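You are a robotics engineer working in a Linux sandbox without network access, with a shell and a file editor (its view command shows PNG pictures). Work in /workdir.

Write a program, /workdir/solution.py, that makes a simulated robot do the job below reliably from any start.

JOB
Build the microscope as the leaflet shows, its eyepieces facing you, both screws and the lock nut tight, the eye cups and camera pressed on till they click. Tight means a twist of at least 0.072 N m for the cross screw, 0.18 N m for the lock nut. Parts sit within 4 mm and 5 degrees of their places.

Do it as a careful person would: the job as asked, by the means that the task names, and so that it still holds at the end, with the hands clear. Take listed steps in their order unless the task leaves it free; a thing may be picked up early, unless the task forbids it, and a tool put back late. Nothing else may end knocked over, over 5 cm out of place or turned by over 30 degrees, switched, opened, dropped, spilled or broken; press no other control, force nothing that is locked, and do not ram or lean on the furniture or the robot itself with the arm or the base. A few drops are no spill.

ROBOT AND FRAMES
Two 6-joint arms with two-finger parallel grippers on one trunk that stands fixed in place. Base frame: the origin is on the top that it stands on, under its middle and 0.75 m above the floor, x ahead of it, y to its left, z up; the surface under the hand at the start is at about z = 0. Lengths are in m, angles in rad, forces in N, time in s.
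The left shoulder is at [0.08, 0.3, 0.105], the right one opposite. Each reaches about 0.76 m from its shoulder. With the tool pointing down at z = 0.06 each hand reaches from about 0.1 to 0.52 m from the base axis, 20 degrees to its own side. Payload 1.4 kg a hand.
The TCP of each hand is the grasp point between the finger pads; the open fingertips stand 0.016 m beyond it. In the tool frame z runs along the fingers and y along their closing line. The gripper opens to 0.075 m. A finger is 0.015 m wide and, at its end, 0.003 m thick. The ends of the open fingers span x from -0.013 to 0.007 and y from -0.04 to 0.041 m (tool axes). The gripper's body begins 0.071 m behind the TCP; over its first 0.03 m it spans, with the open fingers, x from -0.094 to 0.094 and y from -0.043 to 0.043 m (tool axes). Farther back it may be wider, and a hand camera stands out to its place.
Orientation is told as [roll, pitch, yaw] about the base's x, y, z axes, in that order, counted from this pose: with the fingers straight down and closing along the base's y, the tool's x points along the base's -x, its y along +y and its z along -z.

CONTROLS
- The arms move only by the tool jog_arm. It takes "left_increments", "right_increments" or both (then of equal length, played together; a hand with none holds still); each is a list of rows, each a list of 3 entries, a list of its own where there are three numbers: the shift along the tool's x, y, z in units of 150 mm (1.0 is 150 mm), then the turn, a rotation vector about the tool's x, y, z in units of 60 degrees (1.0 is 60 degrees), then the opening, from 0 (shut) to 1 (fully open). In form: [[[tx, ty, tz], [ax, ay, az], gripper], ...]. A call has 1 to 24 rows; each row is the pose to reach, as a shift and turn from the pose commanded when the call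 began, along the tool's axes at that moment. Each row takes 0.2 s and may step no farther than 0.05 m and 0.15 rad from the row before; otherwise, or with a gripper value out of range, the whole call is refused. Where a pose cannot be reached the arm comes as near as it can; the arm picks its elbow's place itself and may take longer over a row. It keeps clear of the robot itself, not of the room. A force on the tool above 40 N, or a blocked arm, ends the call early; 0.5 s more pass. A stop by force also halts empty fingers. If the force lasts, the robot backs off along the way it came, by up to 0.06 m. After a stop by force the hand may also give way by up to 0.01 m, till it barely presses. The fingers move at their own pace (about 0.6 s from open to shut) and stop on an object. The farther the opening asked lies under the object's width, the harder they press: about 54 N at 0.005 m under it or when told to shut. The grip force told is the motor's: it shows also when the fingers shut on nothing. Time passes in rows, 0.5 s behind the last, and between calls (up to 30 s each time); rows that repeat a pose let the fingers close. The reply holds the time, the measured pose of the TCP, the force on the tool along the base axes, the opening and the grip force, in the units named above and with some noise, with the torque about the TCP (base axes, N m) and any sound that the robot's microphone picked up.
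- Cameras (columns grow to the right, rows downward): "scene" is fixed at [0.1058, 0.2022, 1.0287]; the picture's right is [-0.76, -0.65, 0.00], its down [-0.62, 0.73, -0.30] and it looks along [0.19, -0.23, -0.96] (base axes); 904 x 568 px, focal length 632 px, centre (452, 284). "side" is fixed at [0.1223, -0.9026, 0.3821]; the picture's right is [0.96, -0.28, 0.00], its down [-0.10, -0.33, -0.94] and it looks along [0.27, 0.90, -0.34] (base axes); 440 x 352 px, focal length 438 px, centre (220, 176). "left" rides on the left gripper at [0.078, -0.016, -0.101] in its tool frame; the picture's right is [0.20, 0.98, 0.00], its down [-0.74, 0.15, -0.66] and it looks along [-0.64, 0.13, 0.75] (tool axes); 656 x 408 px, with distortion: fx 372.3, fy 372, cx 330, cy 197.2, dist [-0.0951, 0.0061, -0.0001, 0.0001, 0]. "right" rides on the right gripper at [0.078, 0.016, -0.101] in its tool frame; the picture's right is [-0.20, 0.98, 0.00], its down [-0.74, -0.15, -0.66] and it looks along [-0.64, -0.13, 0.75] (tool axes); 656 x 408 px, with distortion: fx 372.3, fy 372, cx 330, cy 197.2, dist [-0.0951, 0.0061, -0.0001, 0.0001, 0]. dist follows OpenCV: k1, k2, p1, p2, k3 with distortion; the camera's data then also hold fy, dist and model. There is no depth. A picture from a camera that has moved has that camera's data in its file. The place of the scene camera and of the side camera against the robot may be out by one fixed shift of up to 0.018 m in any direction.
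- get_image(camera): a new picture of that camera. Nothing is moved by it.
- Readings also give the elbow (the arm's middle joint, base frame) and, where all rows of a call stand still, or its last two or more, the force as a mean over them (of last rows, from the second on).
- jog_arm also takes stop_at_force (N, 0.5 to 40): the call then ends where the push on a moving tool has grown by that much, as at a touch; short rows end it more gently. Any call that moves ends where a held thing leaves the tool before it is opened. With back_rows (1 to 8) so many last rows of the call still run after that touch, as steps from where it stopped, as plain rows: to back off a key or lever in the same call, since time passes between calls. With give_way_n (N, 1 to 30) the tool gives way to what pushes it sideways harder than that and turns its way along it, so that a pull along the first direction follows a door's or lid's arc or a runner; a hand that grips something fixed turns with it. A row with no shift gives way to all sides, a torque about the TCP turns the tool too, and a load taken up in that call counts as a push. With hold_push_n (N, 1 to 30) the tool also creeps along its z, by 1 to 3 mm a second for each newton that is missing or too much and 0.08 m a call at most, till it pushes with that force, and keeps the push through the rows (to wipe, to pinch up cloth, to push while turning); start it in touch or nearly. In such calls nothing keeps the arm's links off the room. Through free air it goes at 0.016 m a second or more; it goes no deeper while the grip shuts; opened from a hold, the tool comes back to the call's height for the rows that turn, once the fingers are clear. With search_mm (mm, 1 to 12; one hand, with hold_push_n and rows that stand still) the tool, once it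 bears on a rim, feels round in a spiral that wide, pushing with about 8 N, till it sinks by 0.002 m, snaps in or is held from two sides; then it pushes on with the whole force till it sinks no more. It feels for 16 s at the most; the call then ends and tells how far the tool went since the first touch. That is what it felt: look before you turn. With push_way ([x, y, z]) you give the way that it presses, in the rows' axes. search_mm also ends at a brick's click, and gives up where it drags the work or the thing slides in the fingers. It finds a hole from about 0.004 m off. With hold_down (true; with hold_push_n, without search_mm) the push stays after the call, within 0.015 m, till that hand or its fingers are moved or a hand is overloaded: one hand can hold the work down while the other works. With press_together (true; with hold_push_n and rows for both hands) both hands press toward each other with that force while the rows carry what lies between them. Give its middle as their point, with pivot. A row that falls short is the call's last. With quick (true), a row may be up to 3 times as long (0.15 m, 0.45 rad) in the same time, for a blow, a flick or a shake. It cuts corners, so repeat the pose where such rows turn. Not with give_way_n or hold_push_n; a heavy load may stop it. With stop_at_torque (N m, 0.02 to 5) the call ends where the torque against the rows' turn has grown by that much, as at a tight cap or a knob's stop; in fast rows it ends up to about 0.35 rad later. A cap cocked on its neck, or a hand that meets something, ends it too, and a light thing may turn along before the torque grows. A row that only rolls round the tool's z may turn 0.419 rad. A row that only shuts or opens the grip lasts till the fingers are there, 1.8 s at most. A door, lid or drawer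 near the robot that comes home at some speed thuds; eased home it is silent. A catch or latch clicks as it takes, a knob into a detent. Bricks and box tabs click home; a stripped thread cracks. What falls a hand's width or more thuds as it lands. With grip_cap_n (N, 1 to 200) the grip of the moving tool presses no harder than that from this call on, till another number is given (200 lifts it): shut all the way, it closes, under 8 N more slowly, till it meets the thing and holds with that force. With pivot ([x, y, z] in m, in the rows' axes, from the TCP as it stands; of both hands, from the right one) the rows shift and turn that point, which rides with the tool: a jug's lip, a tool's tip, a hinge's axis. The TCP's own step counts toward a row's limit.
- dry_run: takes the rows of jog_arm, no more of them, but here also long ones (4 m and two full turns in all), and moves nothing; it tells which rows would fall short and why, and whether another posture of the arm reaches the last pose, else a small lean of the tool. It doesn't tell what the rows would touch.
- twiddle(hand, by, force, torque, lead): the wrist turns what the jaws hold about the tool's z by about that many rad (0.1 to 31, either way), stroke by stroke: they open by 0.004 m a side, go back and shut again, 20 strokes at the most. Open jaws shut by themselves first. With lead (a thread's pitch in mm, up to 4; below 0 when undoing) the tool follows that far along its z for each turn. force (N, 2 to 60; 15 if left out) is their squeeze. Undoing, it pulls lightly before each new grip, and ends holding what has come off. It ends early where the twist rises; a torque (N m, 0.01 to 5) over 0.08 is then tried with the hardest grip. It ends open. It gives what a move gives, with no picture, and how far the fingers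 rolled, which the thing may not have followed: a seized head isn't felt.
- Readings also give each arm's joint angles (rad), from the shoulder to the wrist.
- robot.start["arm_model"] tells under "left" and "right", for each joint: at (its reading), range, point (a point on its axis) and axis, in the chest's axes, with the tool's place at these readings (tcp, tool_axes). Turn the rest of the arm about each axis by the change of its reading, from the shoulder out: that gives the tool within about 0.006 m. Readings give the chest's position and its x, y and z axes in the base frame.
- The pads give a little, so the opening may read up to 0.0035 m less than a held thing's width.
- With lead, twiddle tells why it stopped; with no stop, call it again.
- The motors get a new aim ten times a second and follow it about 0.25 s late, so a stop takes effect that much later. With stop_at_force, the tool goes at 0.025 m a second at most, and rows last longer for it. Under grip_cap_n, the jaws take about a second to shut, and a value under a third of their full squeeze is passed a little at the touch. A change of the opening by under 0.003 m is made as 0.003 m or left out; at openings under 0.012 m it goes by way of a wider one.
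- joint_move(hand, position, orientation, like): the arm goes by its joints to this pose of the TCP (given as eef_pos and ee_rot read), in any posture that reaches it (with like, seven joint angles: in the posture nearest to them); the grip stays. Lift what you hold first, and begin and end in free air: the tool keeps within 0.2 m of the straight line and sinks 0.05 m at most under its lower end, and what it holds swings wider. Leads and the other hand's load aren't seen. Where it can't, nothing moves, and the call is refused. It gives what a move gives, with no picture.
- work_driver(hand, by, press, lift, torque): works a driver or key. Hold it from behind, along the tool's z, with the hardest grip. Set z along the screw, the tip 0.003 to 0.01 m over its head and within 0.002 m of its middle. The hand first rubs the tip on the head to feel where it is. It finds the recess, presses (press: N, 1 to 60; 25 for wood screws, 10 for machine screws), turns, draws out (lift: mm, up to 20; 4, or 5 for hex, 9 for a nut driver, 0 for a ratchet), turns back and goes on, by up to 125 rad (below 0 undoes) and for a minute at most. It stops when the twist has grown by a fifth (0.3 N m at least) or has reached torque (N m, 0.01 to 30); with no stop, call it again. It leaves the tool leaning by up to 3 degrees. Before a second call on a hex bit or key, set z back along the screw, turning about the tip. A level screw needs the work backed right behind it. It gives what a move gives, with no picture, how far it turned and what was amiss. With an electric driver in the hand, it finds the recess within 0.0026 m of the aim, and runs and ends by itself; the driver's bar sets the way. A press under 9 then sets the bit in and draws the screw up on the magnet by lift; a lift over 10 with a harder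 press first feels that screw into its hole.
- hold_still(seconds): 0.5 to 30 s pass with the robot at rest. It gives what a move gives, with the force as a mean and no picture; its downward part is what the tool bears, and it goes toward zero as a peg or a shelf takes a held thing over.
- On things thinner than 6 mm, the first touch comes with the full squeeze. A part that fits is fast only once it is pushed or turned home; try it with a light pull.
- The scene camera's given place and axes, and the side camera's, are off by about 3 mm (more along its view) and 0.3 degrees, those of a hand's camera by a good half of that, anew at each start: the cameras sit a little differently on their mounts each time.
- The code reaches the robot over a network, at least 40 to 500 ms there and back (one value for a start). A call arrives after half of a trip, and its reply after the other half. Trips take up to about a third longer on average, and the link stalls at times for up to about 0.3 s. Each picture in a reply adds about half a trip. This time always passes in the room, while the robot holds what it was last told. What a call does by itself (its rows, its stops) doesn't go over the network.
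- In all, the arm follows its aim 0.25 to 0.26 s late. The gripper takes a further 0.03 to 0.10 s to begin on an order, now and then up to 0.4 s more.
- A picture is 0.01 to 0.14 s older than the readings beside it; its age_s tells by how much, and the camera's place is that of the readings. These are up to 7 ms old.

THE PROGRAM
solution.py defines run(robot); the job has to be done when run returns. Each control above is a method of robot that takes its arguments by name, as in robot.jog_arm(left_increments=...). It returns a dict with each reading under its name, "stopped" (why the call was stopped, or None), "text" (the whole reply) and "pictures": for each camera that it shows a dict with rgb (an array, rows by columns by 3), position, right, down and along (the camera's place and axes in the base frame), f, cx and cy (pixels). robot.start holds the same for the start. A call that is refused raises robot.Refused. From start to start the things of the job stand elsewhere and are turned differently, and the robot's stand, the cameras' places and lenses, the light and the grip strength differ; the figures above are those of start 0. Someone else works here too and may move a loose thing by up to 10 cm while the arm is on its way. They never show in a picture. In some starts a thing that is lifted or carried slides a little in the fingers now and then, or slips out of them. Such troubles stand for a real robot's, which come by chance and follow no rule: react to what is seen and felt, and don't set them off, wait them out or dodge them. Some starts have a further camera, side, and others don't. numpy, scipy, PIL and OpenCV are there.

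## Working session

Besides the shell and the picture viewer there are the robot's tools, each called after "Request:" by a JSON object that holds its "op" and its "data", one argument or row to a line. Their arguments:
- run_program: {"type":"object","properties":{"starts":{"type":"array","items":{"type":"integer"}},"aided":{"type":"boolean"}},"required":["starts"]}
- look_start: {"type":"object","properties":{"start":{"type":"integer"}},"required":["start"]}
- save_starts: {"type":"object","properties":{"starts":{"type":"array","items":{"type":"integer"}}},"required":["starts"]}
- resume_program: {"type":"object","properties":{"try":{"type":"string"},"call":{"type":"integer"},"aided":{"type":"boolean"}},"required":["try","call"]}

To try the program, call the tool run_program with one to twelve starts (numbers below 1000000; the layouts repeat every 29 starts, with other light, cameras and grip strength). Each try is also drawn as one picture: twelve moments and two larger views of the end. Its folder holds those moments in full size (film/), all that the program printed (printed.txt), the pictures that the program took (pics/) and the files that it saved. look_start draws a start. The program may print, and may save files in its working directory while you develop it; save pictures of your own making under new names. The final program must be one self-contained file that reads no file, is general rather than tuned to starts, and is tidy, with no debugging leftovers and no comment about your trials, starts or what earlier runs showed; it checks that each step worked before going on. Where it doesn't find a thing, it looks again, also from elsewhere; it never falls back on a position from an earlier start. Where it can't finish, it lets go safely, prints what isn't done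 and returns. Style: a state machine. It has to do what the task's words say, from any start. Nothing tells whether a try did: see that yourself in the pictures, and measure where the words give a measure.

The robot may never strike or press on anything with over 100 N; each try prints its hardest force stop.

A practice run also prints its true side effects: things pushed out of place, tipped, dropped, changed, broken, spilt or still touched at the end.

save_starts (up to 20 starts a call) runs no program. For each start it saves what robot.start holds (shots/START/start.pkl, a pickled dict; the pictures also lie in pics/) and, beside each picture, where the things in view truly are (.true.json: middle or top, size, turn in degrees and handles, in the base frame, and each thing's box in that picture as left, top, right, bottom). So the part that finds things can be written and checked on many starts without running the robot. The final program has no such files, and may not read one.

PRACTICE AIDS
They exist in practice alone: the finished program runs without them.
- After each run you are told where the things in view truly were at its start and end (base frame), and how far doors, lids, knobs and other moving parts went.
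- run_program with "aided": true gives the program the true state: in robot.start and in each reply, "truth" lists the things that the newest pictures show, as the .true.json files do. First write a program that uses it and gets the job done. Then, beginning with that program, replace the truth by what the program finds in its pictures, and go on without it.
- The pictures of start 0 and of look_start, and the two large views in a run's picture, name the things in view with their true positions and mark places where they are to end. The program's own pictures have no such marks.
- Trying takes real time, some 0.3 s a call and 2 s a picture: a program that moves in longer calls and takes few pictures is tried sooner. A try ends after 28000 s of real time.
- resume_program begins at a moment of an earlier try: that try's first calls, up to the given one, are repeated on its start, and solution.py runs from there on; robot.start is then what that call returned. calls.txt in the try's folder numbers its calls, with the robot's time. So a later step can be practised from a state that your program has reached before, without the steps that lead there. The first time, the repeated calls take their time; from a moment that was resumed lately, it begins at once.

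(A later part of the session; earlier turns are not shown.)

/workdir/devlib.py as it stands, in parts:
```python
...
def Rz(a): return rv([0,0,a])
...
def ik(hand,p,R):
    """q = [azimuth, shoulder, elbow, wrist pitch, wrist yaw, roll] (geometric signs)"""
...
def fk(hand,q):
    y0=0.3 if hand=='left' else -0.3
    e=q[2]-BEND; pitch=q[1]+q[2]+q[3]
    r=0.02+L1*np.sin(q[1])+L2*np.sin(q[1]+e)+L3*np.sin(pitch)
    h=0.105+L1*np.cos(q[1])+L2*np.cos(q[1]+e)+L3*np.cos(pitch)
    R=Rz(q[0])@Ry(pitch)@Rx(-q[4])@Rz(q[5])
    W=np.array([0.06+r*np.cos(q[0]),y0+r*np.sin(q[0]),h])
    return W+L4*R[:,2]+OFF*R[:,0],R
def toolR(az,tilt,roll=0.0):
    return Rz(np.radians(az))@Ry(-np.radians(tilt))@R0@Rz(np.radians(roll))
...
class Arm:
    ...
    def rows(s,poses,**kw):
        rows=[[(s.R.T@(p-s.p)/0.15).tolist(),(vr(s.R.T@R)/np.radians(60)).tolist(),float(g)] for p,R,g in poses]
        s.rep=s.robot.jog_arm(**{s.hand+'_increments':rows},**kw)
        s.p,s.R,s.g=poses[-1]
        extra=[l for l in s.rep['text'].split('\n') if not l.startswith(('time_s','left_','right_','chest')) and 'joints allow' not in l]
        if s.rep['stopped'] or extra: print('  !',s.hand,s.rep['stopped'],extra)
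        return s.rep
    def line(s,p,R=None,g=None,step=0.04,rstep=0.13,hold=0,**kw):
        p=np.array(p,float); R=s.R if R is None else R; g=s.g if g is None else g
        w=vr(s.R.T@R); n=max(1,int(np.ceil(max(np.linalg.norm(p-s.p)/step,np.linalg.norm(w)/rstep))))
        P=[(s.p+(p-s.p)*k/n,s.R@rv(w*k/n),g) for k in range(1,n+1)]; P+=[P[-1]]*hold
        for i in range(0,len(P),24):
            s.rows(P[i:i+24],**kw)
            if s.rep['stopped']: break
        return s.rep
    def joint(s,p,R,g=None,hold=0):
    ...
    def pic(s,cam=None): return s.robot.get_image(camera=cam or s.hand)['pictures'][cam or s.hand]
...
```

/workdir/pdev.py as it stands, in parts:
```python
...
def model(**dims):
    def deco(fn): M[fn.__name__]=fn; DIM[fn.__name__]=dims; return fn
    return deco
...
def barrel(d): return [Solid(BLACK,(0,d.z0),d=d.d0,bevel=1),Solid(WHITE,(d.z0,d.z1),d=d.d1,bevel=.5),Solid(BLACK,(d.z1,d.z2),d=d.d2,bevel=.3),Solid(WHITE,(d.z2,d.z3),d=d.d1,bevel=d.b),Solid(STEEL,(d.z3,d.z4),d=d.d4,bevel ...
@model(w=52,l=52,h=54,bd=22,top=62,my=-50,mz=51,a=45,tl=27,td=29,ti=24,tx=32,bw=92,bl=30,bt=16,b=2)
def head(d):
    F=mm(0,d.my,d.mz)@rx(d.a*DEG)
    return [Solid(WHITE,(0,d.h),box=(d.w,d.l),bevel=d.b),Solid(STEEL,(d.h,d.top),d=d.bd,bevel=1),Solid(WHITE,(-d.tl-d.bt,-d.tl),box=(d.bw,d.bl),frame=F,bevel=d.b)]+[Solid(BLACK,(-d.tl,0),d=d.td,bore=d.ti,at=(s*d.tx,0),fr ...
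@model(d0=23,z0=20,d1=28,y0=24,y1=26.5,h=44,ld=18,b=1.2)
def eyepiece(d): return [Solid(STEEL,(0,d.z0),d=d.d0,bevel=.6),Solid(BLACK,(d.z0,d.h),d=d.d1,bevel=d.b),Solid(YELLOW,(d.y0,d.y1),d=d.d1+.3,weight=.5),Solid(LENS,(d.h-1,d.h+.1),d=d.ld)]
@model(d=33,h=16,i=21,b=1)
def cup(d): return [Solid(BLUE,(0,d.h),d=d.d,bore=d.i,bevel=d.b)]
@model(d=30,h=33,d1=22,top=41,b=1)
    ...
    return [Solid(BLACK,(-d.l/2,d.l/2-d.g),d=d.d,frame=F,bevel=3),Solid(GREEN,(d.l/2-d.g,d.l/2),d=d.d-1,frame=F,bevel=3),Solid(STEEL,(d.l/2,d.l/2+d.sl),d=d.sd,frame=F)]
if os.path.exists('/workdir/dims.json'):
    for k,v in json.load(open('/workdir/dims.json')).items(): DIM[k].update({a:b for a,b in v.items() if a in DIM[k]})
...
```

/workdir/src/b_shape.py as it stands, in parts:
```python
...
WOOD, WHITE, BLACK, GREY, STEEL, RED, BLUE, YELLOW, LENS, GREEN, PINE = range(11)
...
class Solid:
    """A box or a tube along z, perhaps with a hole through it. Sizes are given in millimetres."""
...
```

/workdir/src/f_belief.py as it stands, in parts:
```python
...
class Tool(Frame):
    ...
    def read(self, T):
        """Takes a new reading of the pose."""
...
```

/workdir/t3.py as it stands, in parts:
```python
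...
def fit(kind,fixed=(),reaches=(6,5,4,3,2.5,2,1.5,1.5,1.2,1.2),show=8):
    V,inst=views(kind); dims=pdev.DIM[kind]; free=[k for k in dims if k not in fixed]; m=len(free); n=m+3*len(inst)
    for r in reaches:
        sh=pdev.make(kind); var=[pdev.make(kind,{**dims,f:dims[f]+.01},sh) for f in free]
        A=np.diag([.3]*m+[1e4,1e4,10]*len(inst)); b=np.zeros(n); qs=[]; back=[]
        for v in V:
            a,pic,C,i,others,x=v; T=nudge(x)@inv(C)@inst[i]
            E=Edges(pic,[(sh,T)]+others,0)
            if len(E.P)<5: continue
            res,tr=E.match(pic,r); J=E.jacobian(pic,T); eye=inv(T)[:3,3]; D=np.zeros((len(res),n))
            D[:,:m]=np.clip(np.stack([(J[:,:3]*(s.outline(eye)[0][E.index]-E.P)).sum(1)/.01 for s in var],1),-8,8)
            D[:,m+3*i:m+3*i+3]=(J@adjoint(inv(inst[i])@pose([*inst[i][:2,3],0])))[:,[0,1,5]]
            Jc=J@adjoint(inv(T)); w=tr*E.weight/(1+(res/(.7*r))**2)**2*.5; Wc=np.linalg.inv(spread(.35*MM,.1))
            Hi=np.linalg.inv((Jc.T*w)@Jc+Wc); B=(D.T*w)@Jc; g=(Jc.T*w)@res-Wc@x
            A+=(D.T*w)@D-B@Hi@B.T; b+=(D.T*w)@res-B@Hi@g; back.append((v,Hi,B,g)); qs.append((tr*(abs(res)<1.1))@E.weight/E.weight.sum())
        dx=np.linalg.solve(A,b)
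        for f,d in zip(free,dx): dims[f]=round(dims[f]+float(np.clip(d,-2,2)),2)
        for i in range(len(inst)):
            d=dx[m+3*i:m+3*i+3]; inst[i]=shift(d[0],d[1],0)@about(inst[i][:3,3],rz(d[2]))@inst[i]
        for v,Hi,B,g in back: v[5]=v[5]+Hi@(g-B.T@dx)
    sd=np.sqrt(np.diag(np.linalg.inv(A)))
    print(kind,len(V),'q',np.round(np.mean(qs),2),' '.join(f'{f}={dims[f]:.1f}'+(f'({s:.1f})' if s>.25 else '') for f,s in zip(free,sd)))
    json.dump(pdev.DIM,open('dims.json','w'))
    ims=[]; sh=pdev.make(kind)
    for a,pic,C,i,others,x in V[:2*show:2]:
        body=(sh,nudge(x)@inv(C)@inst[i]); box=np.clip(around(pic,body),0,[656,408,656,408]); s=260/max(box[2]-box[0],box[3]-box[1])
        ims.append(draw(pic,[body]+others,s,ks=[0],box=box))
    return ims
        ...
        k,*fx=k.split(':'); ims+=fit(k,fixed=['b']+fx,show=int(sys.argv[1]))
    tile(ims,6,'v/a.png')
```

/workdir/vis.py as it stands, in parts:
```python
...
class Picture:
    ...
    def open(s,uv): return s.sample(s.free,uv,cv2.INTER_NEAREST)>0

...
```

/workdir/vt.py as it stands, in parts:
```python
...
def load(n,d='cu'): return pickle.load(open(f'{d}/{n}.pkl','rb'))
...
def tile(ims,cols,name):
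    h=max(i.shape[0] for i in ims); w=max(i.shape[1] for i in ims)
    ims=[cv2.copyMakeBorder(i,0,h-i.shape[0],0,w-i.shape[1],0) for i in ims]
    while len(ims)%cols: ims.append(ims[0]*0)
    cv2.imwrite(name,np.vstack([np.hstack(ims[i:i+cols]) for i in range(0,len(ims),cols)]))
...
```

View /workdir/v/a.png

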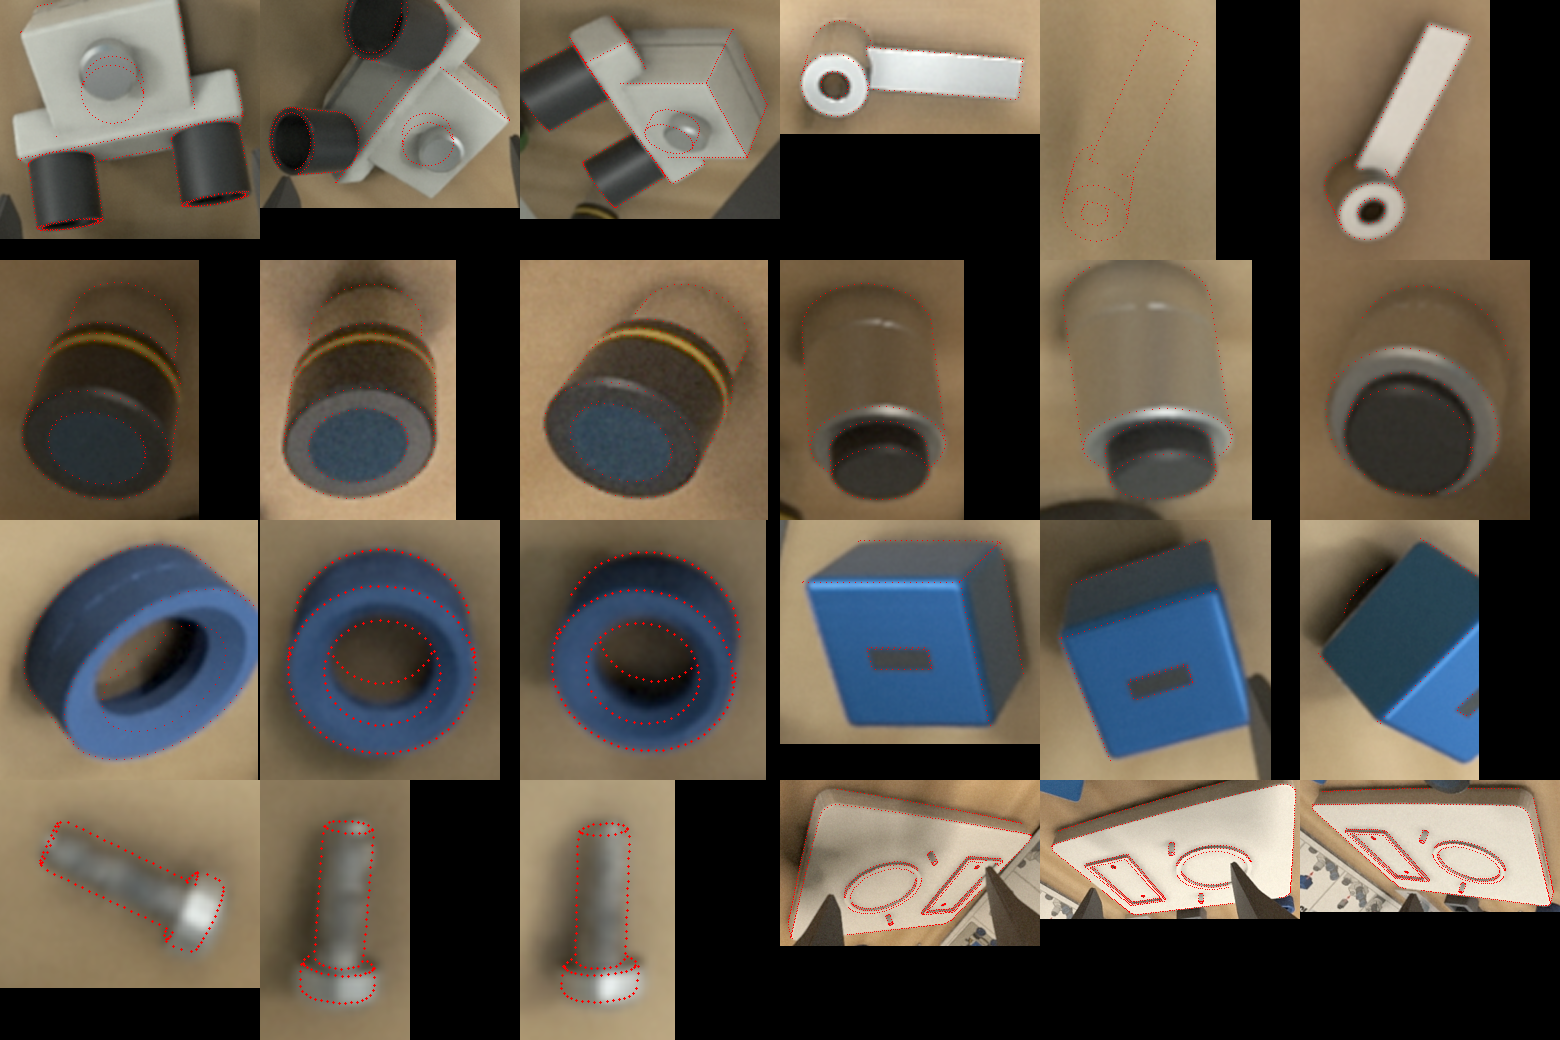

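```bash
cd /workdir; python3 - <<'EOF'
import json
p=open('pdev.py').read()
p=p.replace("@model(w=52,l=52,h=54,bd=22,top=62,","@model(y0=-26,y1=24,w=52,h=54,bd=22,top=62,").replace("Solid(WHITE,(0,d.h),box=(d.w,d.l),bevel=d.b),Solid(STEEL,(d.h,d.top),d=d.bd,bevel=1)","Solid(WHITE,(0,d.h),box=(d.w,d.y1-d.y0),at=(0,(d.y0+d.y1)/2),bevel=d.b),Solid(STEEL,(d.h,d.top),d=d.bd,bevel=1)")
p=p.replace("@model(d=33,h=16,i=21,b=1)\ndef cup(d): return [Solid(BLUE,(0,d.h),d=d.d,bore=d.i,bevel=d.b)]","@model(d=33,h=16,i=21,b=1,i1=26,z1=11,z0=8)\ndef cup(d): return [Solid(BLUE,(0,d.h),d=d.d,bore=d.i1,bevel=d.b),Solid(BLUE,(d.z0,d.z1),d=d.i1+1,bore=d.i)]")
open('pdev.py','w').write(p)
d=json.load(open('dims.json')); d['head'].update(y0=-28,y1=22,my=-54,h=38,top=46); d['cup'].update(i=20); json.dump(d,open('dims.json','w'))
s=open('t3.py').read().replace("s=260/","s=380/").replace("tile(ims,6","tile(ims,4"); open('t3.py','w').write(s)
EOF
python3 t2.py >/dev/null; python3 t3.py 4 head:ti cup
```

```text
Traceback (most recent call last):
  File "/workdir/t3.py", line 50, in <module>
    k,*fx=k.split(':'); ims+=fit(k,fixed=['b']+fx,show=int(sys.argv[1]))
                             ~~~^^^^^^^^^^^^^^^^^^^^^^^^^^^^^^^^^^^^^^^^
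  File "/workdir/t3.py", line 29, in fit
    D[:,:m]=np.clip(np.stack([(J[:,:3]*(s.outline(eye)[0][E.index]-E.P)).sum(1)/.01 for s in var],1),-8,8)
                                        ~~~~~~~~~~~~~~~~~^^^^^^^^^
IndexError: index 1372 is out of bounds for axis 0 with size 1372
```

View /workdir/v/a.png

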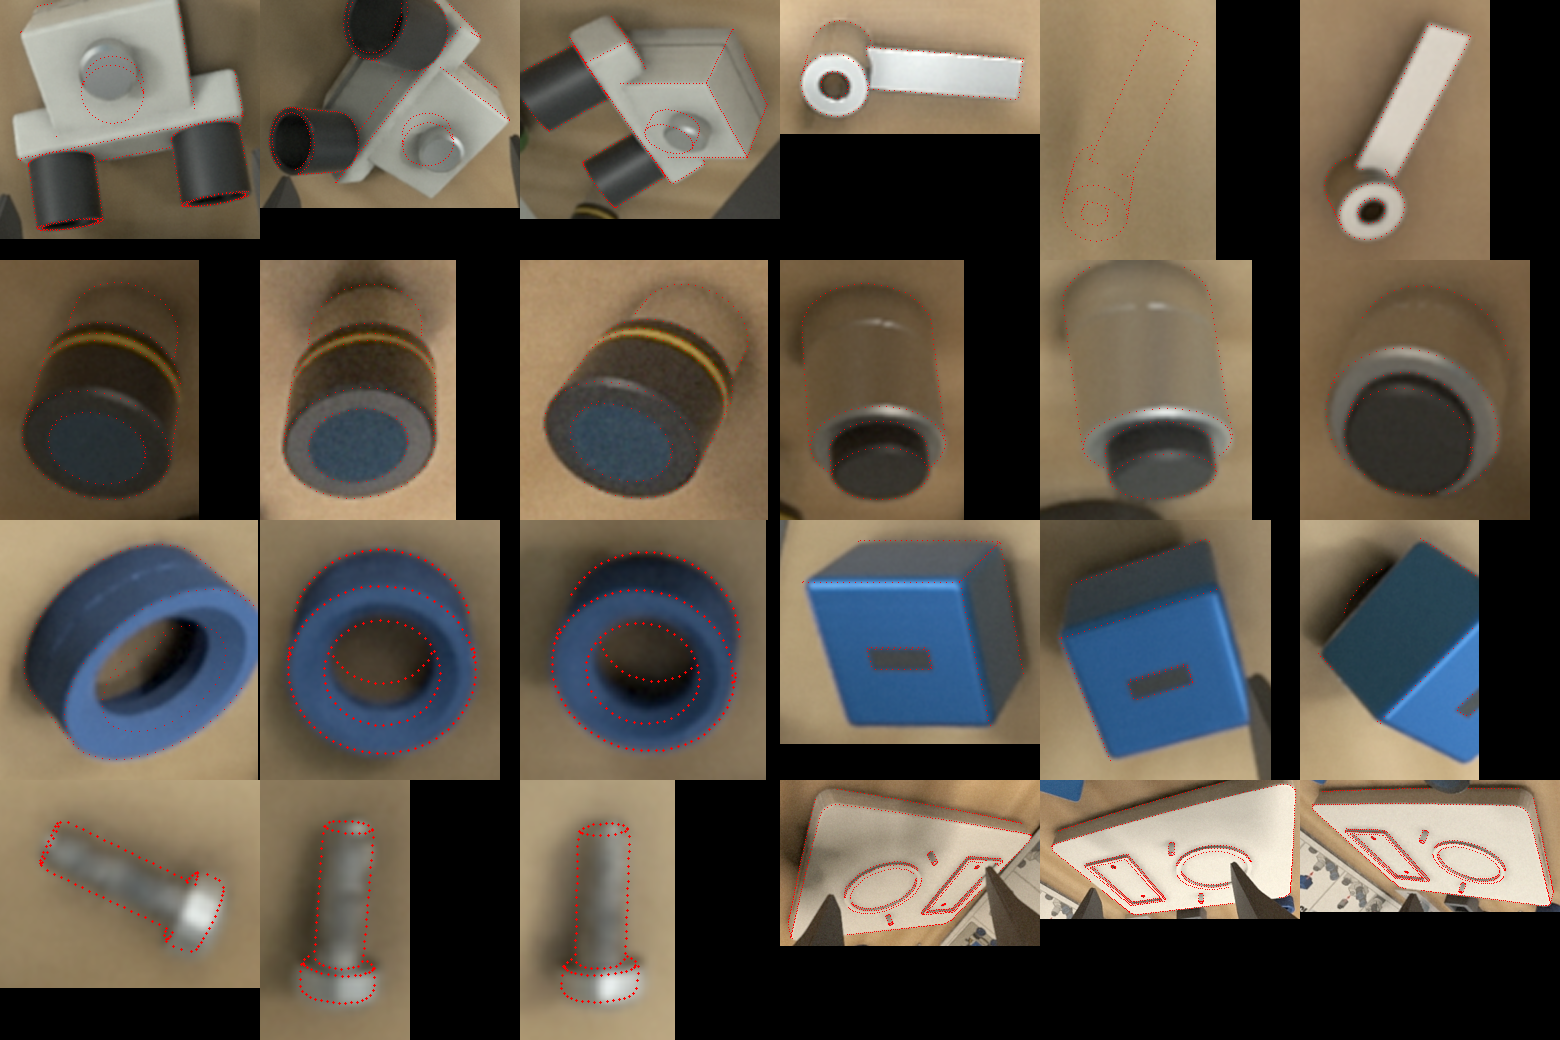

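```bash
cd /workdir; sed -i 's/sh=pdev.make(kind); var=/sh=pdev.make(kind); sh.outline(np.ones(3)); var=/' t3.py; python3 t3.py 4 head:ti cup
```

```text
head 31 q 0.72 y0=-34.2(0.3) y1=18.4 w=56.7 h=37.7 bd=20.1 top=47.5 my=-57.9 mz=52.0 a=45.3 tl=28.1 td=28.2 tx=31.0 bw=92.0 bl=27.3(0.3) bt=19.8
cup 20 q 0.74 d=34.2 h=16.0 i=19.4 i1=27.6 z1=11.8 z0=11.9
```

View /workdir/v/a.png

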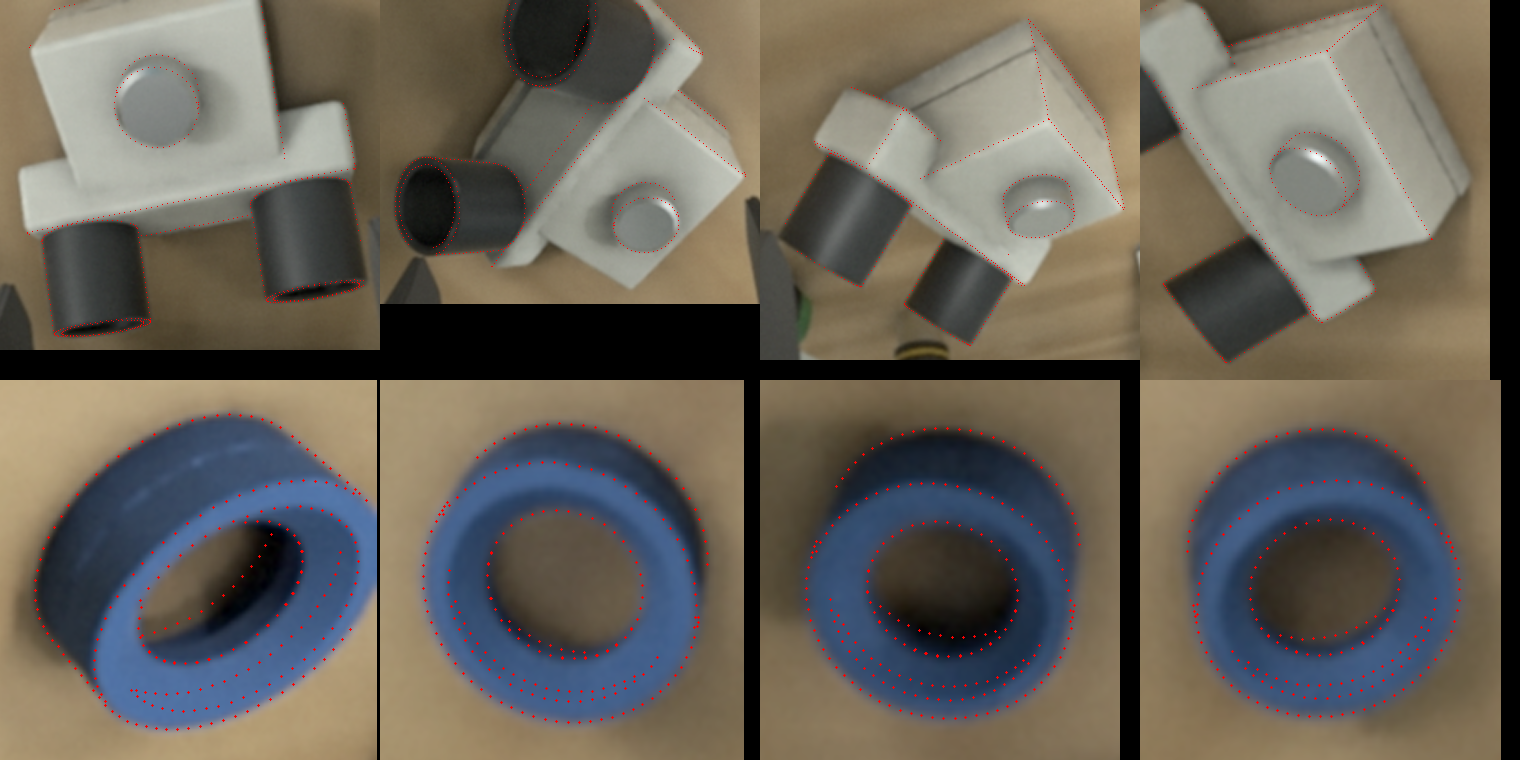

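```bash
cd /workdir
cat > solution.py <<'EOF'
import sys; sys.path.insert(0,'/workdir')
from devlib import *
def run(robot):
    a=Arm(robot,'right'); log=[]
    tr=robot.start['truth']; tr=tr if isinstance(tr,list) else tr['things']
    pickle.dump(tr,open('truth.pkl','wb'))
    b=[t for t in tr if t['name']=='microscope base'][0]; c=np.array(b['centre'])
    def rec(tag,pic=False):
        r={k:v for k,v in a.rep.items() if k not in('pictures','truth')}
        log.append(dict(tag=tag,cmd=(a.p.copy(),a.R.copy()),rep=r,pic=a.pic() if pic else None))
    az=np.degrees(np.arctan2(c[1]+.3,c[0]-.06))
    a.joint(a.p+[0,0,0.04],a.R)
    R=toolR(az,20); p=c+[0,0,0.12]
    a.joint(p,R,g=0,hold=3); rec('arrive',True)
    for k in range(3):
        a.rep=robot.hold_still(seconds=0.5); rec('still',k==2)
    for ax in range(3):
        for s in [1,2,3,4,5,6,7,8,7,6,5,4,3,2,1,0]:
            a.line(p+np.eye(3)[ax]*s*0.001); rec(f'step{ax}')
    rng=np.random.default_rng(0); q=ik('right',p,R)
    for mode,amps in enumerate(([0],[12,-12,9,-9,7,-7,5,-5,3,-3,0],[12,12,-10,-10,8,8,-6,-6,5,5,-4,-4,3,3,-2,-2,0],[20,-20,16,-16,12,-12,10,-10,8,-8,6,-6,4,-4,2,-2,0])):
        for k in range(5):
            a.joint(*fk('right',q+rng.normal(0,.03,6)))
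            a.rows([(*fk('right',q+m*1e-3),0) for m in [0]+amps]); rec(f'dither{mode}')
    for tilt in (0,40):
        R=toolR(az,tilt); p0=c+Rz(np.radians(b['yaw']))@[0,-.075,0]; p0[2]=0.018
        a.joint(p0+[0,0,.06],R)
        for h in list(range(30,-12,-3))+[0,10,20,30]:
            a.line(p0+[0,0,h*1e-3],hold=1); rec(f'press{tilt}',True)
            if a.rep['stopped']: break
        a.line(p0+[0,0,.06])
    a.line(p0+[0,0,.03]); rec('pre'); a.rows([(p0-[0,0,.005],R,0)],stop_at_force=3); rec('stop3')
    for k in range(2): a.rows([(a.p,a.R,0)]); rec('after')
    a.rows([(a.p+[0,0,.04],a.R,0)]); rec('up')
    pickle.dump(log,open('log.pkl','wb'))
EOF
```

```text
(no output)
```

Request:
{"op": "run_program", "data": {
  "starts": [5,21],
  "aided": true
}}

```text
start 5: the program ran to its end; ended at 200 s after 152 calls; force stops 2, the hardest at 49 N; side effects: none; picture: runs/009_start5/film.png
truly, at the start (base frame, m): microscope base middle [0.399, -0.387, 0.015], turned -99.0 degrees; stage disc middle [0.128, -0.097, 0.004], turned 169.0 degrees; stage clip middle [0.144, -0.347, 0.009], turned -34.0 degrees; stage clip middle [0.134, -0.258, 0.009], turned 33.0 degrees; upright column middle [0.485, -0.096, 0.089], turned -107.0 degrees; long spacer middle [0.598, 0.021, 0.035], turned -110.0 degrees; ring lamp middle [0.392, -0.19, 0.01], turned 180.0 degrees; short spacer middle [0.567, -0.116, 0.01], turned -110.0 degrees; focus arm middle [0.297, -0.099, 0.025], turned 178.0 degrees; zoom barrel middle [0.238, -0.331, 0.051], turned -64.0 degrees; binocular head middle [0.536, -0.677, 0.031], turned -113.0 degrees; eyepiece middle [0.25, -0.254, 0.022], turned -78.0 degrees; eyepiece middle [0.293, -0.549, 0.022], turned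 89.0 degrees; camera tube middle [0.248, -0.604, 0.021], turned 75.0 degrees; cross screw middle [0.482, -0.579, 0.004], turned 90.0 degrees; cross screw middle [0.29, -0.509, 0.004], turned 4.0 degrees
truly, at the end (base frame, m): microscope base middle [0.399, -0.387, 0.015], turned -99.0 degrees; stage disc middle [0.128, -0.097, 0.004], turned 169.0 degrees; stage clip middle [0.144, -0.347, 0.009], turned -34.0 degrees; stage clip middle [0.134, -0.258, 0.009], turned 33.0 degrees; upright column middle [0.485, -0.096, 0.089], turned -107.0 degrees; long spacer middle [0.598, 0.021, 0.035], turned -110.0 degrees; ring lamp middle [0.392, -0.19, 0.01], turned 180.0 degrees; short spacer middle [0.567, -0.116, 0.01], turned -110.0 degrees; focus arm middle [0.297, -0.099, 0.025], turned 178.0 degrees; zoom barrel middle [0.238, -0.331, 0.051], turned -64.0 degrees; binocular head middle [0.536, -0.677, 0.031], turned -113.0 degrees; eyepiece middle [0.25, -0.254, 0.022], turned -78.0 degrees; eyepiece middle [0.293, -0.549, 0.022], turned 89.0 degrees; camera tube middle [0.248, -0.604, 0.021], turned 75.0 degrees; cross screw middle [0.482, -0.579, 0.004], turned 90.0 degrees; cross screw middle [0.29, -0.509, 0.004], turned 4.0 degrees
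  ! right stopped in row 2 (right hand): the force on the tool passed its limit at 41 N (the readings are from after the stop); the commanded pose is now the measured one ['stops so far: 1, the hardest at 41 N', 'stopped in row 2 (right hand): the force on the tool passed its limit at 41 N (the readings are from after the stop); the commanded pose is now the measured one']
  ! right None ['stops so far: 1, the hardest at 41 N']
  ! right None ['stops so far: 1, the hardest at 41 N']
  ! right None ['stops so far: 1, the hardest at 41 N']
  ! right None ['stops so far: 1, the hardest at 41 N']
  ! right None ['stops so far: 1, the hardest at 41 N']
  ! right None ['stops so far: 1, the hardest at 41 N']
  ! right None ['stops so far: 1, the hardest at 41 N']
  ! right None ['stops so far: 1, the hardest at 41 N']
  ! right None ['stops so far: 1, the hardest at 41 N']
  ! right None ['stops so far: 1, the hardest at 41 N']
  ! right None ['stops so far: 1, the hardest at 41 N']
  ! right None ['stops so far: 1, the hardest at 41 N']
  ! right stopped in row 2 (right hand): the force on the tool passed its limit at 49 N (the readings are from after the stop); the commanded pose is now the measured one ['stops so far: 2, the hardest at 49 N', 'stopped in row 2 (right hand): the force on the tool passed its limit at 49 N (the readings are from after the stop); the commanded pose is now the measured one']
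  ! right None ['stops so far: 2, the hardest at 49 N']
  ! right None ['stops so far: 2, the hardest at 49 N']
  ! right stopped in row 1 (right hand): the force on the tool changed by as much as was asked; the commanded pose now lies on the row's line, as far along as the tool got ['stops so far: 2, the hardest at 49 N', "stopped in row 1 (right hand): the force on the tool changed by as much as was asked; the commanded pose now lies on the row's line, as far along as the tool got"]
  ! right None ['stops so far: 2, the hardest at 49 N']
  ! right None ['stops so far: 2, the hardest at 49 N']
  ! right None ['stops so far: 2, the hardest at 49 N']

start 21: the program ran to its end; ended at 164 s after 152 calls; force stops 2, the hardest at 45 N; side effects: none; picture: runs/009_start21/film.png
truly, at the start (base frame, m): microscope base middle [0.362, -0.39, 0.015], turned -90.0 degrees; stage disc middle [0.213, -0.428, 0.004], turned 92.0 degrees; stage clip middle [0.144, -0.378, 0.009], turned -113.0 degrees; stage clip middle [0.17, -0.154, 0.009], turned 177.0 degrees; upright column middle [0.486, -0.199, 0.089], turned -95.0 degrees; long spacer middle [0.241, -0.179, 0.035], turned 60.0 degrees; ring lamp middle [0.342, -0.207, 0.01], turned -170.0 degrees; short spacer middle [0.483, 0.01, 0.01], turned -48.0 degrees; focus arm middle [0.364, -0.031, 0.025], turned 86.0 degrees; zoom barrel middle [0.486, -0.59, 0.051], turned 98.0 degrees; binocular head middle [0.372, -0.645, 0.031], turned 65.0 degrees; eyepiece middle [0.119, -0.53, 0.022], turned 81.0 degrees; eyepiece middle [0.347, -0.54, 0.022], turned -27.0 degrees; camera tube middle [0.29, -0.515, 0.021], turned -34.0 degrees; cross screw middle [0.157, -0.274, 0.004], turned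 154.0 degrees; cross screw middle [0.087, -0.425, 0.004], turned 118.0 degrees
truly, at the end (base frame, m): microscope base middle [0.362, -0.39, 0.015], turned -90.0 degrees; stage disc middle [0.213, -0.428, 0.004], turned 92.0 degrees; stage clip middle [0.144, -0.378, 0.009], turned -113.0 degrees; stage clip middle [0.17, -0.154, 0.009], turned 177.0 degrees; upright column middle [0.486, -0.199, 0.089], turned -95.0 degrees; long spacer middle [0.241, -0.179, 0.035], turned 60.0 degrees; ring lamp middle [0.342, -0.207, 0.01], turned -170.0 degrees; short spacer middle [0.483, 0.01, 0.01], turned -48.0 degrees; focus arm middle [0.364, -0.031, 0.025], turned 86.0 degrees; zoom barrel middle [0.486, -0.59, 0.051], turned 98.0 degrees; binocular head middle [0.372, -0.645, 0.031], turned 65.0 degrees; eyepiece middle [0.119, -0.53, 0.022], turned 81.0 degrees; eyepiece middle [0.347, -0.54, 0.022], turned -27.0 degrees; camera tube middle [0.29, -0.515, 0.021], turned -34.0 degrees; cross screw middle [0.157, -0.274, 0.004], turned 154.0 degrees; lock nut middle [0.156, -0.228, 0.009], turned -32.0 degrees
  ! right stopped in row 2 (right hand): the force on the tool passed its limit at 42 N (the readings are from after the stop); the commanded pose is now the measured one ['stops so far: 1, the hardest at 42 N', 'stopped in row 2 (right hand): the force on the tool passed its limit at 42 N (the readings are from after the stop); the commanded pose is now the measured one']
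  ! right None ['stops so far: 1, the hardest at 42 N']
  ! right None ['stops so far: 1, the hardest at 42 N']
  ! right None ['stops so far: 1, the hardest at 42 N']
  ! right None ['stops so far: 1, the hardest at 42 N']
  ! right None ['stops so far: 1, the hardest at 42 N']
  ! right None ['stops so far: 1, the hardest at 42 N']
  ! right None ['stops so far: 1, the hardest at 42 N']
  ! right None ['stops so far: 1, the hardest at 42 N']
  ! right None ['stops so far: 1, the hardest at 42 N']
  ! right None ['stops so far: 1, the hardest at 42 N']
  ! right None ['stops so far: 1, the hardest at 42 N']
  ! right None ['stops so far: 1, the hardest at 42 N']
  ! right None ['stops so far: 1, the hardest at 42 N']
  ! right stopped in row 2 (right hand): the force on the tool passed its limit at 45 N (the readings are from after the stop); the commanded pose is now the measured one ['stops so far: 2, the hardest at 45 N', 'stopped in row 2 (right hand): the force on the tool passed its limit at 45 N (the readings are from after the stop); the commanded pose is now the measured one']
  ! right None ['stops so far: 2, the hardest at 45 N']
  ! right None ['stops so far: 2, the hardest at 45 N']
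  ! right stopped in row 1 (right hand): the force on the tool changed by as much as was asked; the commanded pose now lies on the row's line, as far along as the tool got ['stops so far: 2, the hardest at 45 N', "stopped in row 1 (right hand): the force on the tool changed by as much as was asked; the commanded pose now lies on the row's line, as far along as the tool got"]
  ! right None ['stops so far: 2, the hardest at 45 N']
  ! right None ['stops so far: 2, the hardest at 45 N']
  ! right None ['stops so far: 2, the hardest at 45 N']
```

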